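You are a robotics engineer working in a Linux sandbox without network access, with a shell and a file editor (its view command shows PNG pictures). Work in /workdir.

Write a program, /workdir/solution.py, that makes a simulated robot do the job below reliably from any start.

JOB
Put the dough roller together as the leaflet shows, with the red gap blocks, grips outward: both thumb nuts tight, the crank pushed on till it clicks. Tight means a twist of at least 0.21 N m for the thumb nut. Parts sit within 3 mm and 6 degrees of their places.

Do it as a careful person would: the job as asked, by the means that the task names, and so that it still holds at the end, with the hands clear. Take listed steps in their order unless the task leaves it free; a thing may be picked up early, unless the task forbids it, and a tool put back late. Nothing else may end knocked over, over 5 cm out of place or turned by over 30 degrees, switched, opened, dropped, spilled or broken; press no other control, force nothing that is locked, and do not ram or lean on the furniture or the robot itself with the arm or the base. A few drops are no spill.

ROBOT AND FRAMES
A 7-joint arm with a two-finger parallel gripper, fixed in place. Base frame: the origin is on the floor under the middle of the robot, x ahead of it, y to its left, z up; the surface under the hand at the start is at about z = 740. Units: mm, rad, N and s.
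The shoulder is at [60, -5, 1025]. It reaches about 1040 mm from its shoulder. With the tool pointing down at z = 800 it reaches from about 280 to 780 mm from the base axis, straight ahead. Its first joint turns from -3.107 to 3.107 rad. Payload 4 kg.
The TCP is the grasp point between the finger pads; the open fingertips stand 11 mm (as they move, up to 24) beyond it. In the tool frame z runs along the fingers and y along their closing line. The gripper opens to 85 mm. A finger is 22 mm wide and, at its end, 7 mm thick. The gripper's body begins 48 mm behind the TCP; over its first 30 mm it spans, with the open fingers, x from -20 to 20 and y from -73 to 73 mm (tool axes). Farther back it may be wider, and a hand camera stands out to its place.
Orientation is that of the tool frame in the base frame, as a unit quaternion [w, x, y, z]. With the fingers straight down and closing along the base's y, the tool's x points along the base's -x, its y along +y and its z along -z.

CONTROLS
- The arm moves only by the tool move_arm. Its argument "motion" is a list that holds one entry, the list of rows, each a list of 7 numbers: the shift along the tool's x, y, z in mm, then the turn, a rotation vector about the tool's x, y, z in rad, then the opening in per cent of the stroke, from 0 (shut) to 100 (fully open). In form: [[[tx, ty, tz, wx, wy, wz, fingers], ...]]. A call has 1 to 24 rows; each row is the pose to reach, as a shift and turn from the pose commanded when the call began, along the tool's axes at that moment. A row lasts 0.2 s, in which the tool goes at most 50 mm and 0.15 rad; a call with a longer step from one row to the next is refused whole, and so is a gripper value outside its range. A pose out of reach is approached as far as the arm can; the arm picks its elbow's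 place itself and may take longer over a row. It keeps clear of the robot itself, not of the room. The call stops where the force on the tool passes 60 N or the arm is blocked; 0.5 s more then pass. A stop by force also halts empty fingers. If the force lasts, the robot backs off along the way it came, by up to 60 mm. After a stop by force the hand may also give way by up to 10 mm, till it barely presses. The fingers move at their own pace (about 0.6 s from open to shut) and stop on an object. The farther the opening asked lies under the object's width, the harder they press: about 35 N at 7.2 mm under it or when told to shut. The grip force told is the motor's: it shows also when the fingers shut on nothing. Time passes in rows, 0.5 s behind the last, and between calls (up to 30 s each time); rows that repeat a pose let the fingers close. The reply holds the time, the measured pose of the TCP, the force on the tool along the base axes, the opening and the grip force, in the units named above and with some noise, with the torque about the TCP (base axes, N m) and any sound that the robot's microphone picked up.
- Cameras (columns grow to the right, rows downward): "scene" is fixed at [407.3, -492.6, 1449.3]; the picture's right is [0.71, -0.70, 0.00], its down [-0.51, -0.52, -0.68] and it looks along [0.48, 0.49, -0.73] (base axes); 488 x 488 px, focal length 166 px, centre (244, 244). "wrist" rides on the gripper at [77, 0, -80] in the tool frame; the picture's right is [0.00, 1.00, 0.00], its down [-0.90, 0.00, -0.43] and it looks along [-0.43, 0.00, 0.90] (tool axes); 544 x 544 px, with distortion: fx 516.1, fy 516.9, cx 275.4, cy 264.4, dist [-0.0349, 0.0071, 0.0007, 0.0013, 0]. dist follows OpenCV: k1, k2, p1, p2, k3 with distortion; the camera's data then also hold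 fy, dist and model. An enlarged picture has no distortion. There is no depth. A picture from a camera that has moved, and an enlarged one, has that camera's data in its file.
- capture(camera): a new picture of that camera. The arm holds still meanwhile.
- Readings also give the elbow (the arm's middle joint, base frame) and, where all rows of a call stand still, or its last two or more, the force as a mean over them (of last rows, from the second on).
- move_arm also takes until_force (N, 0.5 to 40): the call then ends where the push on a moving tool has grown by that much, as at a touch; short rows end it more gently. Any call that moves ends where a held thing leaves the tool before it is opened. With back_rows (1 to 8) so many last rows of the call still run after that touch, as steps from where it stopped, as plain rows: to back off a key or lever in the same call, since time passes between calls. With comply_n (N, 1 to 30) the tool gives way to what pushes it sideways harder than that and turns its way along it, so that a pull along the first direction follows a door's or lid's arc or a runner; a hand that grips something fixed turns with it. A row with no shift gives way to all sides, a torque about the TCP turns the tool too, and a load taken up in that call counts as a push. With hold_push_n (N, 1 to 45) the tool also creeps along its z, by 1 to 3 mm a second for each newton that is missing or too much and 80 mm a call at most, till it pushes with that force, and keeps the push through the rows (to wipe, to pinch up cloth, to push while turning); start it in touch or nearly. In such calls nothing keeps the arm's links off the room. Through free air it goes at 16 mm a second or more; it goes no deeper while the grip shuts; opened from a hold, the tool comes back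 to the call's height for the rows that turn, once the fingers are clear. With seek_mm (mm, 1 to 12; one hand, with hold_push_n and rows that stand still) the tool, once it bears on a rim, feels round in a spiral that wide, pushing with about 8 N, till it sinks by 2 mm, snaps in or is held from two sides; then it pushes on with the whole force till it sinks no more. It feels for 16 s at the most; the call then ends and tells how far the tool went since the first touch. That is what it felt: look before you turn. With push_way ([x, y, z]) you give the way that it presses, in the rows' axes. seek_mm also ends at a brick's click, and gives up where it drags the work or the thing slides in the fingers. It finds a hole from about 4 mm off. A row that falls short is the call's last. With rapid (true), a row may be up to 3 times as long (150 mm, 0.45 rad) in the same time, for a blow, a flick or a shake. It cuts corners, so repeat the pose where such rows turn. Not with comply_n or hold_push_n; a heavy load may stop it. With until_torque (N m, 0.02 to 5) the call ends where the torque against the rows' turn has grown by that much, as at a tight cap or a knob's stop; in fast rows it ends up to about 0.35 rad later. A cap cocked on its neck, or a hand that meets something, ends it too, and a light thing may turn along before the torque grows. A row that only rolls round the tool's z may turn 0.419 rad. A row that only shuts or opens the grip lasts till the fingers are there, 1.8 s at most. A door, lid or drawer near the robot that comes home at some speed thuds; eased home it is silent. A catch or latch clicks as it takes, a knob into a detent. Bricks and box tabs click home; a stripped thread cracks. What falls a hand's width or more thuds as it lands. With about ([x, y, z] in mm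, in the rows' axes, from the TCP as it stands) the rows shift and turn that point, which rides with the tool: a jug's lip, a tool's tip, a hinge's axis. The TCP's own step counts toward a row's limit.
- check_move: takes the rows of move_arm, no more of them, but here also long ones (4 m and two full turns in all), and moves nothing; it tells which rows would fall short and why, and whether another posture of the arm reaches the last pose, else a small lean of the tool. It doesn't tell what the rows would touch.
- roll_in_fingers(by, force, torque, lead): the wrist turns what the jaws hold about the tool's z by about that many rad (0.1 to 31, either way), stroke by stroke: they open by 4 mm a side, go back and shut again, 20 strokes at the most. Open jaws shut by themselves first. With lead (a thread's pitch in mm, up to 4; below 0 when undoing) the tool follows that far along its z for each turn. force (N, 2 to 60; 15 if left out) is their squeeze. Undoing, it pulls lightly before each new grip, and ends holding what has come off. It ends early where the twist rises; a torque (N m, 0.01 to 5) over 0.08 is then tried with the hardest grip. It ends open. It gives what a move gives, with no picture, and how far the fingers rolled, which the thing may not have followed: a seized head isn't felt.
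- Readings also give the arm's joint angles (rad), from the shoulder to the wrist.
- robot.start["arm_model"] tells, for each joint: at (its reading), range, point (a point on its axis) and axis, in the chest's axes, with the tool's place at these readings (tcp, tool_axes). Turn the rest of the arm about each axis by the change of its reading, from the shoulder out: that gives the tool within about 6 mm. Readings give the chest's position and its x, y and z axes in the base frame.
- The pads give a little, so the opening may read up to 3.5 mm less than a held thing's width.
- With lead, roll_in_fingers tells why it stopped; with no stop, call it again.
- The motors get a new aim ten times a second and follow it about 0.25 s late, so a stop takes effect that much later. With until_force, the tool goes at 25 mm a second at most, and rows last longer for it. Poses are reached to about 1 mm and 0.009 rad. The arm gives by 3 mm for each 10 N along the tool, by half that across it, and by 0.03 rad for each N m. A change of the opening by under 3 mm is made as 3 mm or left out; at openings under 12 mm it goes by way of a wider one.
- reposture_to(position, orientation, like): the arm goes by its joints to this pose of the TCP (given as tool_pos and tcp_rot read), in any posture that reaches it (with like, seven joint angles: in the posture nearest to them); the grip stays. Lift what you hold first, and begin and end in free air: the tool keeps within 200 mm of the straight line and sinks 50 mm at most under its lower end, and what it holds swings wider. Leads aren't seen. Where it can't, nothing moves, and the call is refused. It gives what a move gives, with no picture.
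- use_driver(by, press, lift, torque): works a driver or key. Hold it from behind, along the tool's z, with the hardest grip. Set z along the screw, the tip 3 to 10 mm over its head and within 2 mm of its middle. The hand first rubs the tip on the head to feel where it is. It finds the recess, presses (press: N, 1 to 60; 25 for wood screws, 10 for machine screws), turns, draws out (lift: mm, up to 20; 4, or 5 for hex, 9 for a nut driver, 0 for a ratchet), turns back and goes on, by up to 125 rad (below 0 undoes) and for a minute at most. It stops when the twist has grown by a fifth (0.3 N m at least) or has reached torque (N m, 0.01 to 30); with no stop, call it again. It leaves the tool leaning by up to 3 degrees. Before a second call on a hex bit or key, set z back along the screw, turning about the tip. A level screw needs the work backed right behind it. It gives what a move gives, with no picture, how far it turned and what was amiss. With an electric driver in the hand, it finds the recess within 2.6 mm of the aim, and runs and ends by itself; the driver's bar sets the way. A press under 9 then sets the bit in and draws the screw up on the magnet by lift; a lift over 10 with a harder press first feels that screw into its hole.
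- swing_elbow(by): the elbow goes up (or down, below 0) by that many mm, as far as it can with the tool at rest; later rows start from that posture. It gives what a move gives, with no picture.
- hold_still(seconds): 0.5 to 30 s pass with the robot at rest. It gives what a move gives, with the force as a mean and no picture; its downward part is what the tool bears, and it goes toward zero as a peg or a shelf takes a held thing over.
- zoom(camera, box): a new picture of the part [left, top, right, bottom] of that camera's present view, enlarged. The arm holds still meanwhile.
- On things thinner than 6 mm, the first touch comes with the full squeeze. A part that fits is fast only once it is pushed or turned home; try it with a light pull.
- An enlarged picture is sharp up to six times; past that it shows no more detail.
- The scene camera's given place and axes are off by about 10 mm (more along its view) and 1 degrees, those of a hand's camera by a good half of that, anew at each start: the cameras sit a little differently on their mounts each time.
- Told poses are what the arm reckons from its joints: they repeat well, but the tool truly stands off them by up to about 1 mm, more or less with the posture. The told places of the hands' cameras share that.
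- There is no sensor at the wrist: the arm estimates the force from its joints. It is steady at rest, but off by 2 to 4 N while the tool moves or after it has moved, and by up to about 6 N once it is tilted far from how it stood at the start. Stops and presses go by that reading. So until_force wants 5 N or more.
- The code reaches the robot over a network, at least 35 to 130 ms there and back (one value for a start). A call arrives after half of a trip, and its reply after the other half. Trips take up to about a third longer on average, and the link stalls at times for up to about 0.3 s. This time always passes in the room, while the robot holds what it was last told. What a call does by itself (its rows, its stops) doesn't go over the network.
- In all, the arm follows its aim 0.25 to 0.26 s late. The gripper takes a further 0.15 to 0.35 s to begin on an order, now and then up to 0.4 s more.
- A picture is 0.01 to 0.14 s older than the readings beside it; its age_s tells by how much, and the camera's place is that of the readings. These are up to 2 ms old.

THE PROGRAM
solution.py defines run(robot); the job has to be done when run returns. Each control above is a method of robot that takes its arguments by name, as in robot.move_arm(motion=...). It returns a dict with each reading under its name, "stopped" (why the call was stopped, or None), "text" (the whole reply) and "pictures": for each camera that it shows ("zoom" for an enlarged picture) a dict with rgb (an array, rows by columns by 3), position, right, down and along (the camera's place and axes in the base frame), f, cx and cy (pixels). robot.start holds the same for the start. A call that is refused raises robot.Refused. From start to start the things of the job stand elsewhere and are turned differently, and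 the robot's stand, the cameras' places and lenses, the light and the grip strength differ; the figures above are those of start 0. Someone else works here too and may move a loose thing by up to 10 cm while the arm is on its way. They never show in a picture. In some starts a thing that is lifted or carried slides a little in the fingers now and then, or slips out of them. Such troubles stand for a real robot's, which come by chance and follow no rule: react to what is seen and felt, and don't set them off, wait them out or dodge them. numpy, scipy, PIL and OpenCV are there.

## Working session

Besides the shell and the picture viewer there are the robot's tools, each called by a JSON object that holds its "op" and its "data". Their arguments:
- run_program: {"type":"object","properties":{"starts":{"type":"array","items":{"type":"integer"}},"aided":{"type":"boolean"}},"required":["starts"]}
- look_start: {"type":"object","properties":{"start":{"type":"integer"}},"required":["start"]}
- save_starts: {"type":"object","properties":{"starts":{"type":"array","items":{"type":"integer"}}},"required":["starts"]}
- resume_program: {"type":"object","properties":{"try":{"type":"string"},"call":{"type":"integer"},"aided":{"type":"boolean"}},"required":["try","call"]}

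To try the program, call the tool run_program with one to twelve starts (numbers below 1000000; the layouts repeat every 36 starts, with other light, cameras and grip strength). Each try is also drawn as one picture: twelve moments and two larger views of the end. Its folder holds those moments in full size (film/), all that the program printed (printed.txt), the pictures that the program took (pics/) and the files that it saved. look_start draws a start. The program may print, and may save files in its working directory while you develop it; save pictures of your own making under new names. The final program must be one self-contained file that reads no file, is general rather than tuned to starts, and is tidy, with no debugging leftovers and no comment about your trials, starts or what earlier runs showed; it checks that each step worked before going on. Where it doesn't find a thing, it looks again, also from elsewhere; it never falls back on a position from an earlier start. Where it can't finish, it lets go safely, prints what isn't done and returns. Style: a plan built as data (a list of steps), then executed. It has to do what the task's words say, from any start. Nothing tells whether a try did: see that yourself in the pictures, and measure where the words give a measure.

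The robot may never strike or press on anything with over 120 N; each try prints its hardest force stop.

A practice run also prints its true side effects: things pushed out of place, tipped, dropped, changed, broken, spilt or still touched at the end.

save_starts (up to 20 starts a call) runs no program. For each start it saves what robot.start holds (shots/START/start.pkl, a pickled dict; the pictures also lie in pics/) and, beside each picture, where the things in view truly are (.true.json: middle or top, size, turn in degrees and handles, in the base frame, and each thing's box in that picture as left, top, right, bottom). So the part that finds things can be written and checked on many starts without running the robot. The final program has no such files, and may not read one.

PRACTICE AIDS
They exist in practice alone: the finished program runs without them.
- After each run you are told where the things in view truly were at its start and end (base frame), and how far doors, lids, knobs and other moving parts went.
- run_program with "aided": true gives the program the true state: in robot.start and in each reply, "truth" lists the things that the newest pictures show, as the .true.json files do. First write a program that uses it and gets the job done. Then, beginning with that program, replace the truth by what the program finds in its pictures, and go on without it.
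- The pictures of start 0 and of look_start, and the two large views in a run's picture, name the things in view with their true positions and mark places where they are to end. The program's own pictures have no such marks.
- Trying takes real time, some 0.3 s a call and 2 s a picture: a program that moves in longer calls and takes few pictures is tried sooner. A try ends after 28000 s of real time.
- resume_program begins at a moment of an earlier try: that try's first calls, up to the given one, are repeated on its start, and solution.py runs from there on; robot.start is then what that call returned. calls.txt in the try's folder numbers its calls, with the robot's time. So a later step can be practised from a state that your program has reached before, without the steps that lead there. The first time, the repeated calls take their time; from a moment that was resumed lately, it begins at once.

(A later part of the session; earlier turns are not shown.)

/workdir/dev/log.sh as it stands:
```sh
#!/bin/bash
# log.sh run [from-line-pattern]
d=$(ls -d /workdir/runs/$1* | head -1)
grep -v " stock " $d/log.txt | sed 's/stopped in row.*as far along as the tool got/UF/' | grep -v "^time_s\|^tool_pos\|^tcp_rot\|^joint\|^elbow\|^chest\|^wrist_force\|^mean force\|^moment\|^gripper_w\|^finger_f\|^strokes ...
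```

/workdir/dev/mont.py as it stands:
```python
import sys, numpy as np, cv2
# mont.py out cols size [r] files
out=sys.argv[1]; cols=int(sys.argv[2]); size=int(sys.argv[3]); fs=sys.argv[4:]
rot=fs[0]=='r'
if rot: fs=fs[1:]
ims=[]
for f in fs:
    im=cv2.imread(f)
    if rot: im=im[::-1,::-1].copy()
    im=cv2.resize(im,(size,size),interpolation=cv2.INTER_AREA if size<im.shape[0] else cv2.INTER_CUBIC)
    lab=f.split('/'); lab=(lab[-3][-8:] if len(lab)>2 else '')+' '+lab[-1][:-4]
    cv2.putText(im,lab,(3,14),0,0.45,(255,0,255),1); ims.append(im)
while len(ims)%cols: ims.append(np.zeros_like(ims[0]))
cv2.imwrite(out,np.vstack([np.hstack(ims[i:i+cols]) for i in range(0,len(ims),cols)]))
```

View /tmp/m.jpg

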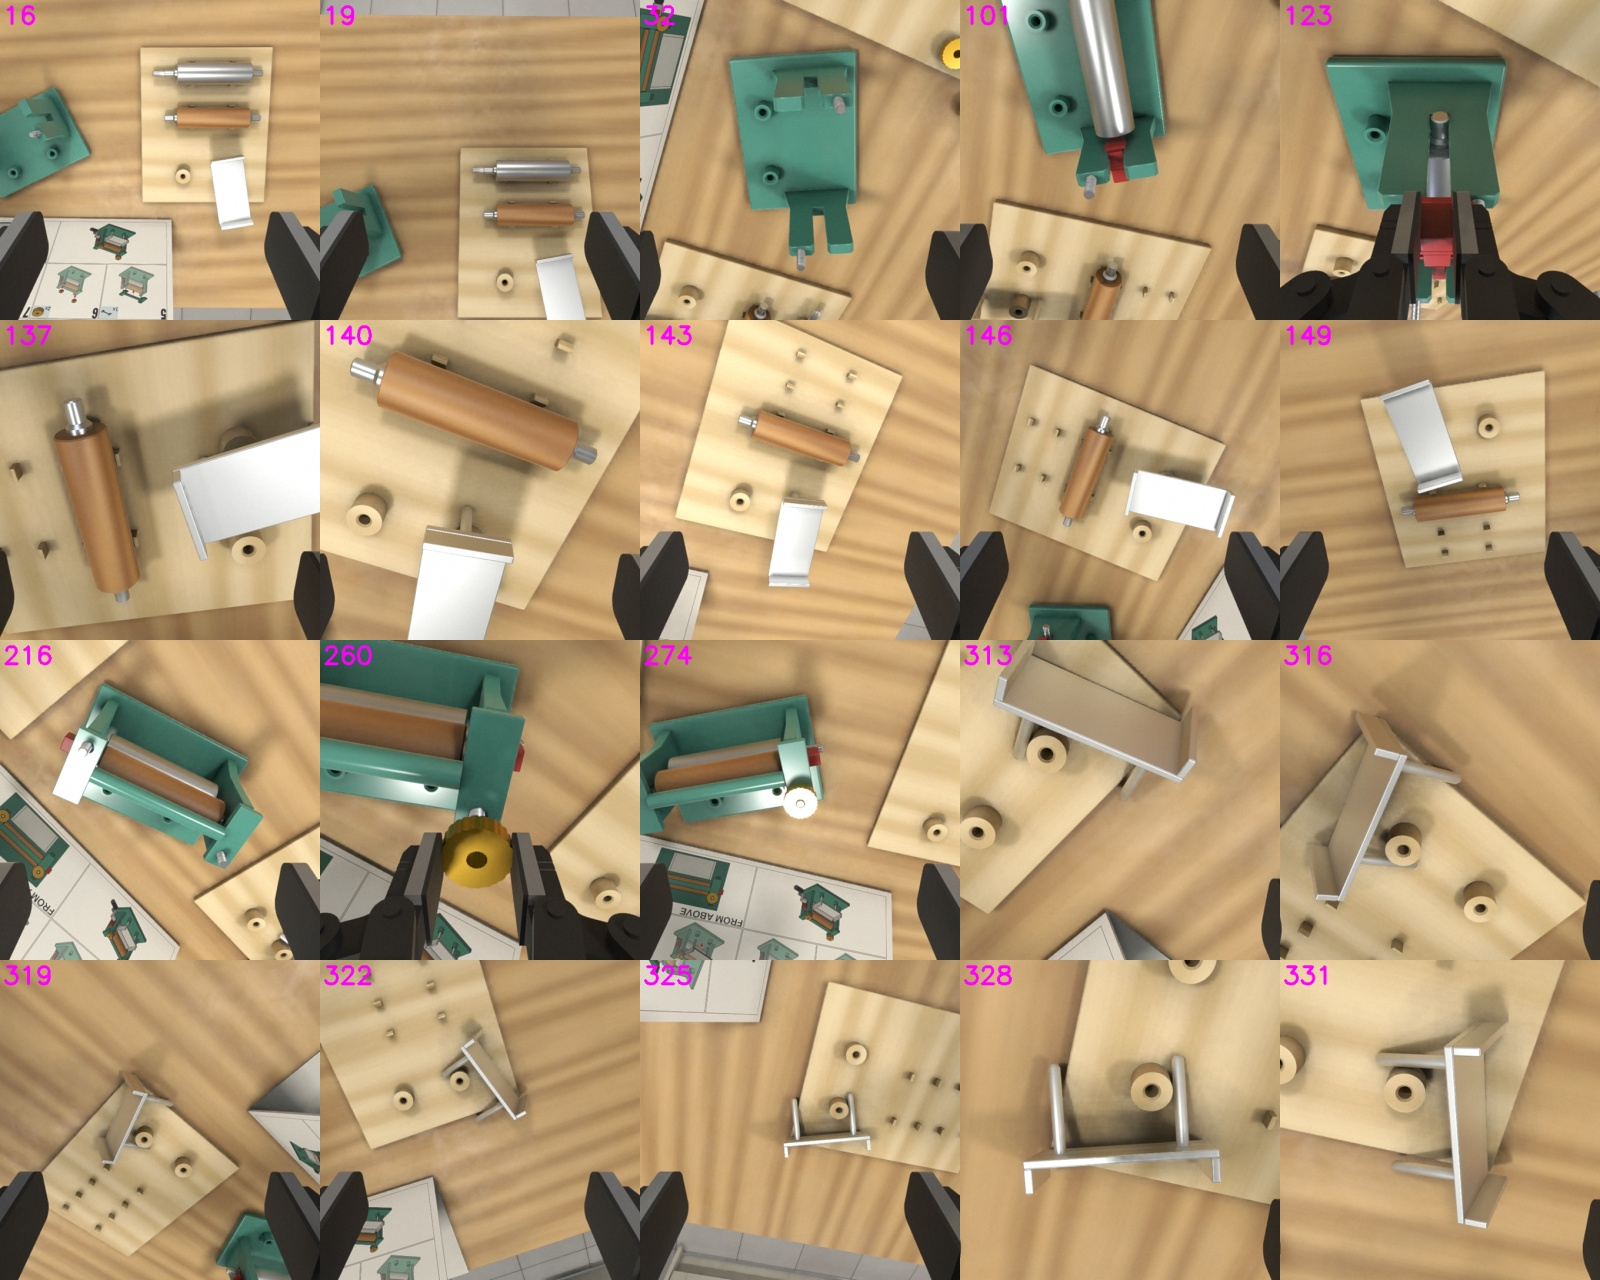

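```bash
cd /workdir && W=150 dev/log.sh 019_start2 | sed -n 37,42p; grep -h "inspect\|find again" runs/019_*/log.txt | awk '{ for(i=1;i<=NF;i++) if ($i ~ /^0\.[0-9]+$/ || $i=="0") {print $4,$5,$6,$i; break} }' | sort | awk '{k=$1" "$2" "$3; if ($3 ~ /^0/) k=$1" "$2; a[k]=a[k]" "$NF} END{for(k in a) print k":"a[k]}' | sort; grep -h "at seat" runs/019_*/log.txt | cut -c12-80 | awk '{k=$4" "$5; if ($5 ~ /^0/) k=$4; a[k]=a[k]" ("$(NF-2)" "$(NF-1)" "$NF")"} END{for(k in a) print k":"a[k]}'
```

```text
 134   220s c64 STEP wooden roller into the slots
 140   229s c65 inspect wooden roller 0.07 <606.7 -419.9 758.8 yaw6 tilt2>
 149   238s c66 find again wooden roller 0.54 <634.8 -380.9 767.2 yaw92 tilt0>
 149   238s c68 find askew wooden roller 0.54 <634.8 -380.9 767.2 yaw92 tilt0>
 155   248s c68 inspect wooden roller 0.66 <634.7 -381.0 768.2 yaw92 tilt0>
 158   248s c77 plan wooden roller site 1 width 36 cost 0.50 4.45 2.00 lean 0.07 0.04 roll -54.37 -56.87 early 0 open 54 54 tries 0
find again feed: 0.54 0.61
find again red: 0.67 0.74
find again thumb: 0
find again wooden: 0.54
inspect bridge: 0.64 0.65 0.65 0.68 0.68 0.68 0.69
inspect crank: 0.58 0.69 0.70 0.70 0.73 0.79
inspect feed table: 0.08 0.24 0.52 0.61 0.61 0.63 0.65 0.66 0.69 0.73 0.74 0.75
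inspect red block: 0.01 0.06 0.67 0.75 0.77 0.77 0.79 0.81 0.81 0.82 0.82 0.82 0.83 0.83 0.83 0.83 0.84 0.84 0.84 0.85 0.85
inspect steel roller: 0.48 0.51 0.59 0.59 0.62 0.63 0.67 0.70
inspect thumb nut: 0.12 0.41 0.67 0.74 0.78 0.79 0.80 0.81 0.83 0.83 0.83 0.84 0.84 0.85 0.85 0.86 0.86 0.86 0.87 0.88 0.88 0.88 0.89 0.90
inspect wooden roller: 0.07 0.60 0.63 0.65 0.65 0.66 0.70 0.72
feed table: (0.78 0.25 0.47) (0.65 1.04 1.10) (0.75 0.11 0.19) (0.75 -0.47 0.69) (0.80 -0.34 0.89) (0.78 -0.48 0.87)
red block: (0.76 -0.71 0.45) (0.78 0.55 0.71) (0.78 0.62 0.56) (0.67 0.55 1.00) (0.64 0.35 0.77) (0.57 0.36 1.38) (0.73 0.03 1.02) (0.68 -0.05 0.77) (0.76 0.26 0.87) (0.63 0.97 1.39) (0.81 -0.47 1.10) (0.80 -0.66 0.18) (0.79 -0.05 1.61) (0.64 -0.36 0.71)
wooden roller: (0.64 0.03 0.82) (0.67 1.05 0.58) (0.58 0.87 0.38) (0.68 0.59 0.98) (0.74 0.94 0.90) (0.76 -0.67 0.57) (0.65 0.61 0.46)
steel roller: (0.70 0.51 0.71) (0.66 0.32 0.57) (0.66 2.20 0.35) (0.73 0.82 0.37) (0.81 0.81 0.57) (0.79 0.53 0.49) (0.81 -0.43 0.81) (0.78 0.42 0.36)
thumb nut: (0.70 3.35 0.59) (0.74 0.40 0.64) (0.73 5.55 0.63) (0.70 1.36 1.20) (0.72 0.26 0.73) (0.70 0.94 0.71) (0.68 0.79 0.50) (0.60 1.07 1.07) (0.65 3.09 0.82) (0.67 1.01 0.69) (0.63 -0.18 1.38) (0.73 1.00 0.82) (0.57 0.46 0.62) (0.84 -0.07 1.06) (0.79 3.77 0.82) (0.79 0.48 0.38) (0.79 0.01 0.56) (0.84 -0.04 0.52) (0.07 -119.98 1.05) (0.77 -0.35 0.76) (0.61 0.30 0.91)
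crank: (0.71 0.21 0.55) (0.65 -0.08 0.82) (0.62 0.25 0.55) (0.75 -1.03 0.89) (0.66 -0.01 2.76) (0.61 0.21 0.86)
bridge: (0.65 0.30 0.31) (0.72 0.18 0.42) (0.65 0.30 0.73) (0.65 0.36 0.84) (0.75 0.41 0.81) (0.67 -1.36 0.46) (0.75 -0.20 0.43)
```

```bash
cd /workdir && for r in 019_start1 019_start2 019_start4 019_start9 019_start13 019_start15 019_start32; do echo == $r; W=130 dev/log.sh $r | awk '/STEP thumb/{p=1} /STEP feed/{p=0} p' | grep -v "inspect\|before grasp\|lifted\|frame\|plan\|slid" | sed 's/time_s.*//' | tr '\n' ';' | sed 's/  */ /g; s/ c[0-9]* / /g; s/fingers rolled:/fr/g; s/stopped: the twist at the wrist rose to the torque asked for/TQ/g; s/STEP/\nSTEP/g' | cut -c1-900; echo; done
```

```text
== 019_start1
 206 291s 
STEP thumb nut tight on its stud, crank side; 222 312s gripped 29.20 37.00 [-2.2 0.5 0.8]; 228 318s in hand 0.80 [0.2 -0.1 0.4 | -0.2 0.2 0.0]; 230 320s fed in 8.09 [-1.6 -1.7 2.0] UF; 231 382s rolled 7.20 ;fr 15.708; 232 425s rolled 10.19 ;fr 4.712;stopped: the grip shut on nothing; 241 433s at seat? thumb nut 0.70 3.35 0.59; 248 444s gripped 28.80 37.40 [-2.6 -0.5 2.8]; 249 445s fed in 3.35 [-2.4 -0.2 2.7] UF; 250 509s rolled 2.04 ;fr 15.359; 251 534s rolled 1.95 ;fr 1.658;TQ; 260 543s at seat? thumb nut 0.74 0.40 0.64; 260 543s 
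STEP thumb nut tight on its stud, other side; 276 562s gripped 28.80 36.40 [-2.1 1.0 2.1]; 282 568s in hand 0.77 [-0.1 0.2 0.1 | 0.3 0.5 -0.0]; 284 571s fed in 7.80 [-4.2 1.7 4.5] UF; 285 634s rolled 7.80 ;fr 16.232; 294 644s at seat? thumb nut 0.73 5.55 0.63; 301 654s gripped 29.60 36.70 [-2.4 1.3 3.4]; 302 655s fed in 5.55 [-2.4 0.9 3.3] UF; 303 719s rolled 8.74 ;fr 12.741;stopped: the grip shut on nothing; 312 728s at seat? thumb nut 0.70 1.36 1.20; 319 738s gripped 28.80 37.00 [-3.8 1.8 0.3]; 320 739s fed in 1.35 [-5.0 1.8 6.3] None; 321 784s rolled 1.05 ;fr 9.093;TQ; 330 792s at seat? thumb nut 0.72 0.26 0.73;

== 019_start2
 216 333s 
STEP thumb nut tight on its stud, crank side; 232 353s gripped 30.00 39.70 [-1.1 0.7 1.8]; 235 355s TROUBLE stopped in row 1: the held thing left the tool <651.8 87.2 807.3 yaw-35 tilt180>; 254 381s gripped 29.60 39.90 [-0.1 1.6 2.9]; 260 388s in hand 0.83 [-0.6 0.1 -0.4 | 0.2 0.5 -0.0]; 262 390s fed in 7.53 [-1.8 -1.0 1.7] UF; 263 455s rolled 4.83 ;fr 16.93; 264 514s rolled 3.23 ;fr 12.566; 265 567s rolled 2.73 ;fr 8.29;TQ; 274 576s at seat? thumb nut 0.73 1.00 0.82; 274 576s 
STEP thumb nut tight on its stud, other side; 290 598s gripped 28.90 39.40 [0.6 -0.8 0.6]; 296 605s in hand 0.68 [0.1 -0.0 0.5 | -0.1 0.8 0.0]; 298 608s fed in 10.22 [0.5 -0.2 1.6] UF; 299 673s rolled 7.15 ;fr 16.755; 300 745s rolled 4.75 ;fr 15.708; 301 784s rolled 3.93 ;fr 5.166;TQ; 310 792s at seat? thumb nut 0.57 0.46 0.62;

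== 019_start4
 285 371s 
STEP thumb nut tight on its stud, crank side; 301 391s gripped 28.90 43.10 [-0.7 -0.4 0.7]; 307 398s in hand 0.79 [-0.7 -0.1 -0.6 | -0.1 0.2 0.0]; 309 400s fed in 7.16 [-0.6 -0.6 1.9] UF; 310 466s rolled 4.06 ;fr 16.057; 311 526s rolled 2.07 ;fr 12.566; 312 579s rolled 0.75 ;fr 8.744;TQ; 321 588s at seat? thumb nut 0.79 0.01 0.56; 321 588s 
STEP thumb nut tight on its stud, other side; 337 609s gripped 29.90 42.50 [-0.1 -0.6 0.6]; 343 616s in hand 0.79 [-0.6 0.1 -0.7 | 0.2 -0.4 0.0]; 345 618s fed in 7.11 [0.0 -0.7 1.4] UF; 346 683s rolled 3.61 ;fr 15.533; 347 755s rolled 1.81 ;fr 15.708; 348 805s rolled 0.91 ;fr 6.51;TQ; 357 815s at seat? thumb nut 0.84 -0.04 0.52;

== 019_start9
 229 328s 
STEP thumb nut tight on its stud, crank side; 245 351s gripped 29.60 35.70 [1.0 0.6 0.4]; 251 357s in hand 0.32 [0.1 -0.0 0.0 | -0.1 0.1 0.0]; 251 357s new hold None; 251 357s TROUBLE the thumb nut can't be brought to its place <660.3 9.1 923.0 yaw10 tilt180>; 256 364s in hand 0.31 [0.1 -0.0 0.1 | -0.1 -0.1 -0.0]; 256 364s new hold 3.46; 261 367s in hand 0.43 [-0.2 -0.1 -0.0 | -0.1 0.0 -0.0]; 262 369s fed in 0.85 [-0.6 -0.9 2.6] None; 281 392s gripped 28.80 35.10 [0.5 -0.4 3.2]; 285 400s TROUBLE stopped in row 18: the held thing left the tool <659.7 9.6 943.1 yaw10 tilt180>; 294 411s at seat? thumb nut 0.07 -119.98 1.05; 310 429s find again thumb nut 0 None; 310 429s find askew thumb nut 0.75 <631.1 112.7 759.5 yaw36 tilt41>; 327 482s gripped 30.00 35.60 [-0.3 0.2 -0.3]; 332 490s TROUBLE stopped in row 5: the held thing left the tool <421.2 363.0 806.6 yaw67 tilt160>; 347 534s TROUBLE th
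STEP thumb nut tight on its stud, other side; 427 851s gripped 29.60 35.90 [1.2 0.8 2.5]; 433 858s in hand 0.51 [-0.1 0.2 -0.1 | 0.3 -0.2 0.0]; 435 861s fed in 6.90 [0.4 -0.8 1.2] UF; 436 923s rolled 3.61 ;fr 15.533; 437 983s rolled 1.31 ;fr 12.566; 438 1046s rolled -0.58 ;fr 9.652;TQ; 447 1056s at seat? thumb nut 0.61 0.30 0.91;

== 019_start13
 216 300s 
STEP thumb nut tight on its stud, crank side; 232 319s gripped 29.60 38.50 [1.0 -2.2 1.2]; 238 327s in hand 0.58 [0.9 0.2 0.5 | 0.4 -0.7 0.0]; 240 329s fed in 9.41 [-1.3 -0.3 2.3] UF; 241 393s rolled 6.42 ;fr 16.406; 242 465s rolled 3.52 ;fr 15.708; 243 504s rolled 2.72 ;fr 5.603;TQ; 252 515s at seat? thumb nut 0.70 0.94 0.71; 252 515s 
STEP thumb nut tight on its stud, other side; 268 537s gripped 29.20 38.90 [-1.2 -0.1 1.2]; 274 544s in hand 0.81 [0.5 -0.0 0.4 | -0.0 -0.4 0.0]; 276 547s fed in 8.08 [0.1 -0.4 2.4] UF; 277 610s rolled 4.67 ;fr 16.057; 278 683s rolled 2.07 ;fr 15.708; 279 723s rolled 1.08 ;fr 5.603;TQ; 288 733s at seat? thumb nut 0.68 0.79 0.50;

== 019_start15
 199 280s 
STEP thumb nut tight on its stud, crank side; 215 299s gripped 29.60 44.00 [0.3 -1.8 0.6]; 221 306s in hand 0.62 [-0.5 -0.2 -0.4 | -0.5 0.6 0.0]; 223 309s fed in 7.94 [0.7 -0.4 -0.1] UF; 224 373s rolled 4.54 ;fr 16.93; 225 445s rolled 2.65 ;fr 15.533; 226 484s rolled 1.64 ;fr 5.603;TQ; 235 493s at seat? thumb nut 0.60 1.07 1.07; 235 493s 
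STEP thumb nut tight on its stud, other side; 251 539s gripped 28.80 43.60 [0.0 -1.1 -0.5]; 257 547s in hand 0.60 [0.3 -0.3 0.0 | -0.4 -0.1 -0.1]; 258 548s fed in -0.23 [-0.5 -1.1 -0.7] None; 277 570s gripped 28.80 43.60 [-0.3 -0.1 -0.2]; 284 580s in hand 0.77 [0.7 -0.2 0.4 | -0.3 -0.7 -0.0]; 286 583s fed in 6.66 [2.9 -1.6 0.4] UF; 287 646s rolled 5.16 ;fr 15.01; 288 688s rolled 11.89 ;fr 4.259;stopped: the grip shut on nothing; 298 701s at seat? thumb nut 0.65 3.09 0.82; 305 710s gripped 29.20 43.90 [-0.5 -0.3 -0.4]; 306 712s fed in 3.09 [-1.5 -0.3 5.2] None; 307 772s rolled 9.10 ;fr 10.088;stopped: the grip shut on nothing; 317 785s at seat? thumb nut 0.67 1.01 0.69; 324 795s gripped 30.00 43.90 [-0.8 -0.5 -0.6]; 325 796s fed in 1.01 [-1.7 -0.1 3.7] None; 326 838s rolled 2.01 ;fr 8.046;TQ; 335 846s at seat? thumb nut 0.63 -0.18 1.38;

== 019_start32
 256 388s 
STEP thumb nut tight on its stud, crank side; 272 435s gripped 29.60 39.90 [0.7 -0.1 0.2]; 278 443s in hand 0.73 [-0.1 -0.0 -0.2 | -0.1 0.1 -0.0]; 279 444s fed in -1.26 [0.2 -0.7 0.0] None; 298 471s gripped 29.60 39.80 [-0.1 -0.5 0.3]; 305 480s in hand 0.80 [0.5 -0.2 0.4 | -0.3 -0.2 -0.0]; 307 482s fed in 6.68 [-0.6 -0.7 2.0] UF; 308 547s rolled 4.77 ;fr 15.359; 309 606s rolled 2.78 ;fr 12.566; 310 671s rolled 2.18 ;fr 10.088;TQ; 319 682s at seat? thumb nut 0.84 -0.07 1.06; 319 682s 
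STEP thumb nut tight on its stud, other side; 335 730s gripped 28.90 40.20 [0.9 -1.1 0.2]; 341 738s in hand 0.50 [-0.2 -0.2 -0.1 | -0.3 0.2 -0.0]; 342 740s fed in -0.04 [0.6 -2.7 -0.8] None; 361 765s gripped 29.60 40.30 [0.2 -0.6 0.0]; 368 774s in hand 0.40 [0.6 -0.1 0.4 | -0.2 -0.6 -0.0]; 370 777s fed in 8.32 [-0.3 -4.1 2.0] UF; 371 839s rolled 5.41 ;fr 14.835; 372 884s rolled 8.22 ;fr 6.283;stopped: the grip shut on nothing; 381 894s at seat? thumb nut 0.79 3.77 0.82; 388 904s gripped 29.90 39.20 [0.0 -0.8 -1.2]; 389 905s fed in 3.77 [0.3 -0.6 -1.0] UF; 390 968s rolled -0.02 ;fr 14.835; 391 994s rolled -0.54 ;fr 1.658;TQ; 400 1004s at seat? thumb nut 0.79 0.48 0.38;
```

```bash
cd /workdir && grep "at seat? crank" runs/019_*/log.txt | cut -c1-120; W=170 dev/log.sh 019_start32 | awk '/STEP crank/{p=1} p'; ls runs/019_start32 | grep -v "^ov\|^state"; tail -5 runs/019_start32/calls.txt | cut -c1-200; W=170 dev/log.sh 019_start15 | grep "plan thumb\|inspect thumb"; W=170 dev/log.sh 019_start32 | grep "plan thumb\|inspect thumb"
```

```text
runs/019_start1/log.txt: 463   967s c127 at seat? crank 0.71 0.21 0.55
runs/019_start13/log.txt: 372   869s c170 at seat? crank 0.65 -0.08 0.82
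runs/019_start15/log.txt: 407   933s c124 at seat? crank 0.62 0.25 0.55
runs/019_start32/log.txt: 474  1107s c240 at seat? crank 0.75 -1.03 0.89
runs/019_start4/log.txt: 427   910s c105 at seat? crank 0.66 -0.01 2.76
runs/019_start9/log.txt: 555  1191s c258 at seat? crank 0.61 0.21 0.86
 435  1053s c229 STEP crank pushed on till it clicks
 441  1059s c230 inspect crank 0.58 <614.2 232.3 763.1 yaw88 tilt1>
 444  1059s c236 plan crank site 1 width 21.40 cost 0.00 4.79 3.11 lean 0.75 0.14 roll -117.54 52.74 early 0 open 39.40 39.40 tries 0
 448  1073s c236 before grasp 0.70 [0.8 -0.0 -0.0 | -0.3 -0.2 0.1]
 452  1080s c236 gripped 22.10 39.30 [0.7 -1.7 0.0]
 453  1082s c236 lifted 22.10 [-0.4 -1.3 -2.2]
 458  1089s c236 in hand 0.58 [-0.4 0.3 -0.4 | 0.3 1.1 -0.4]
 458  1089s c236 slid? 0.57 [-2.7 0.1 3.6 | 0.3 3.7 -0.4]
 458  1089s c236 frame 0.10 [-0.9 0.7 0.0 | -0.0 -0.0 -0.4]
 460  1092s c236 fed in 12.89 [0.5 -1.7 -1.4] UF
 462  1093s c236 in hand 0.65 [0.0 0.3 -0.3 | 0.1 0.2 -0.3]
 464  1096s c236 SOUND ['heard: snap']
 464  1096s c236 fed in -1.48 [-5.6 0.2 -0.3] None
 464  1096s c236 pushed ['heard: snap']
 474  1107s c237 frame 0.54 [-1.7 1.1 0.1 | 0.0 0.0 0.7]
 474  1107s c240 at seat? crank 0.75 -1.03 0.89
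calls.txt
film
film.png
log.txt
pics
printed.txt
replies.txt
solution.py
views.pkl
470 1103.7 s move_arm
471 1103.8 s zoom
472 1104.0 s check_move
473 1107.0 s move_arm
474 1107.2 s zoom
 205   286s c63 inspect thumb nut 0.78 <749.4 145.3 749.9 yaw116 tilt0>
 208   286s c66 plan thumb nut site 1 width 29.50 cost 0.00 3.48 2.08 lean 0.33 0.20 roll -56.18 65.63 early 0 open 47.50 47.50 tries 0
 241   500s c68 inspect thumb nut 0.83 <845.6 156.3 739.9 yaw-100 tilt0>
 244   500s c103 plan thumb nut site 2 width 29.50 cost 7.00 5.59 3.48 lean 19.47 20.00 roll 10.85 -38.35 early 2 open 47.50 47.50 tries 0
 267   557s c104 inspect thumb nut 0.88 <389.4 402.3 740.1 yaw159 tilt0>
 270   557s c106 plan thumb nut site 1 width 29.50 cost 48.00 3.27 6.16 lean 5.28 6.06 roll -33.32 -26.15 early 0 open 47.50 47.50 tries 0
 262   396s c113 inspect thumb nut 0.86 <746.9 119.5 747.3 yaw29 tilt44>
 265   396s c159 plan thumb nut site 2 width 29.50 cost 7.00 4.30 5.21 lean 15.05 30.00 roll -55.97 -33.15 early 2 open 47.50 47.50 tries 0
 288   455s c161 inspect thumb nut 0.89 <438.8 353.7 741.5 yaw-159 tilt0>
 291   455s c165 plan thumb nut site 1 width 29.50 cost 0.00 3.00 2.03 lean 0.81 0.14 roll -22.04 -35.42 early 0 open 47.50 47.50 tries 0
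 325   689s c167 inspect thumb nut 0.86 <816.7 164.3 742.5 yaw2 tilt0>
 328   689s c215 plan thumb nut site 2 width 29.50 cost 7.00 5.03 2.34 lean 10.52 10.00 roll -10.72 -47.82 early 2 open 47.50 47.50 tries 0
 351   749s c217 inspect thumb nut 0.88 <436.3 354.5 742.9 yaw102 tilt0>
 354   749s c221 plan thumb nut site 1 width 29.50 cost 0.00 3.00 2.22 lean 0.35 0.13 roll -21.23 -42.16 early 0 open 47.50 47.50 tries 0
```

```bash
cd /workdir && W=170 dev/log.sh 019_start4 | awk '/STEP crank/{p=1} p'; python dev/mont.py /tmp/m.jpg 3 540 $(ls runs/019_start4/ov04[0-9]*.jpg | tail -3)
```

```text
 392   861s c95 STEP crank pushed on till it clicks
 398   868s c96 inspect crank 0.79 <573.1 322.0 761.2 yaw91 tilt1>
 401   868s c102 plan crank site 1 width 21.40 cost 0.00 6.44 2.99 lean 10.37 9.91 roll 50.61 -99.48 early 0 open 39.40 39.40 tries 0
 404   879s c102 before grasp 0.76 [-0.1 0.4 -0.4 | 0.1 -0.1 -0.2]
 408   886s c102 gripped 22.10 42.80 [0.1 -0.6 0.9]
 409   887s c102 lifted 22.10 [0.2 -0.7 -1.2]
 415   897s c102 in hand 0.67 [-0.2 0.2 -0.7 | 0.6 0.9 0.4]
 415   897s c102 frame 0.29 [0.9 2.5 0.1 | -0.0 -0.0 -0.2]
 417   900s c102 SOUND ['heard: snap']
 417   900s c102 fed in -0.29 [-2.6 -3.1 1.7] None
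 417   900s c102 pushed ['heard: snap']
 427   910s c103 frame 0.67 [0.4 1.0 -0.3 | 0.0 -0.0 0.2]
 427   910s c105 at seat? crank 0.66 -0.01 2.76
```

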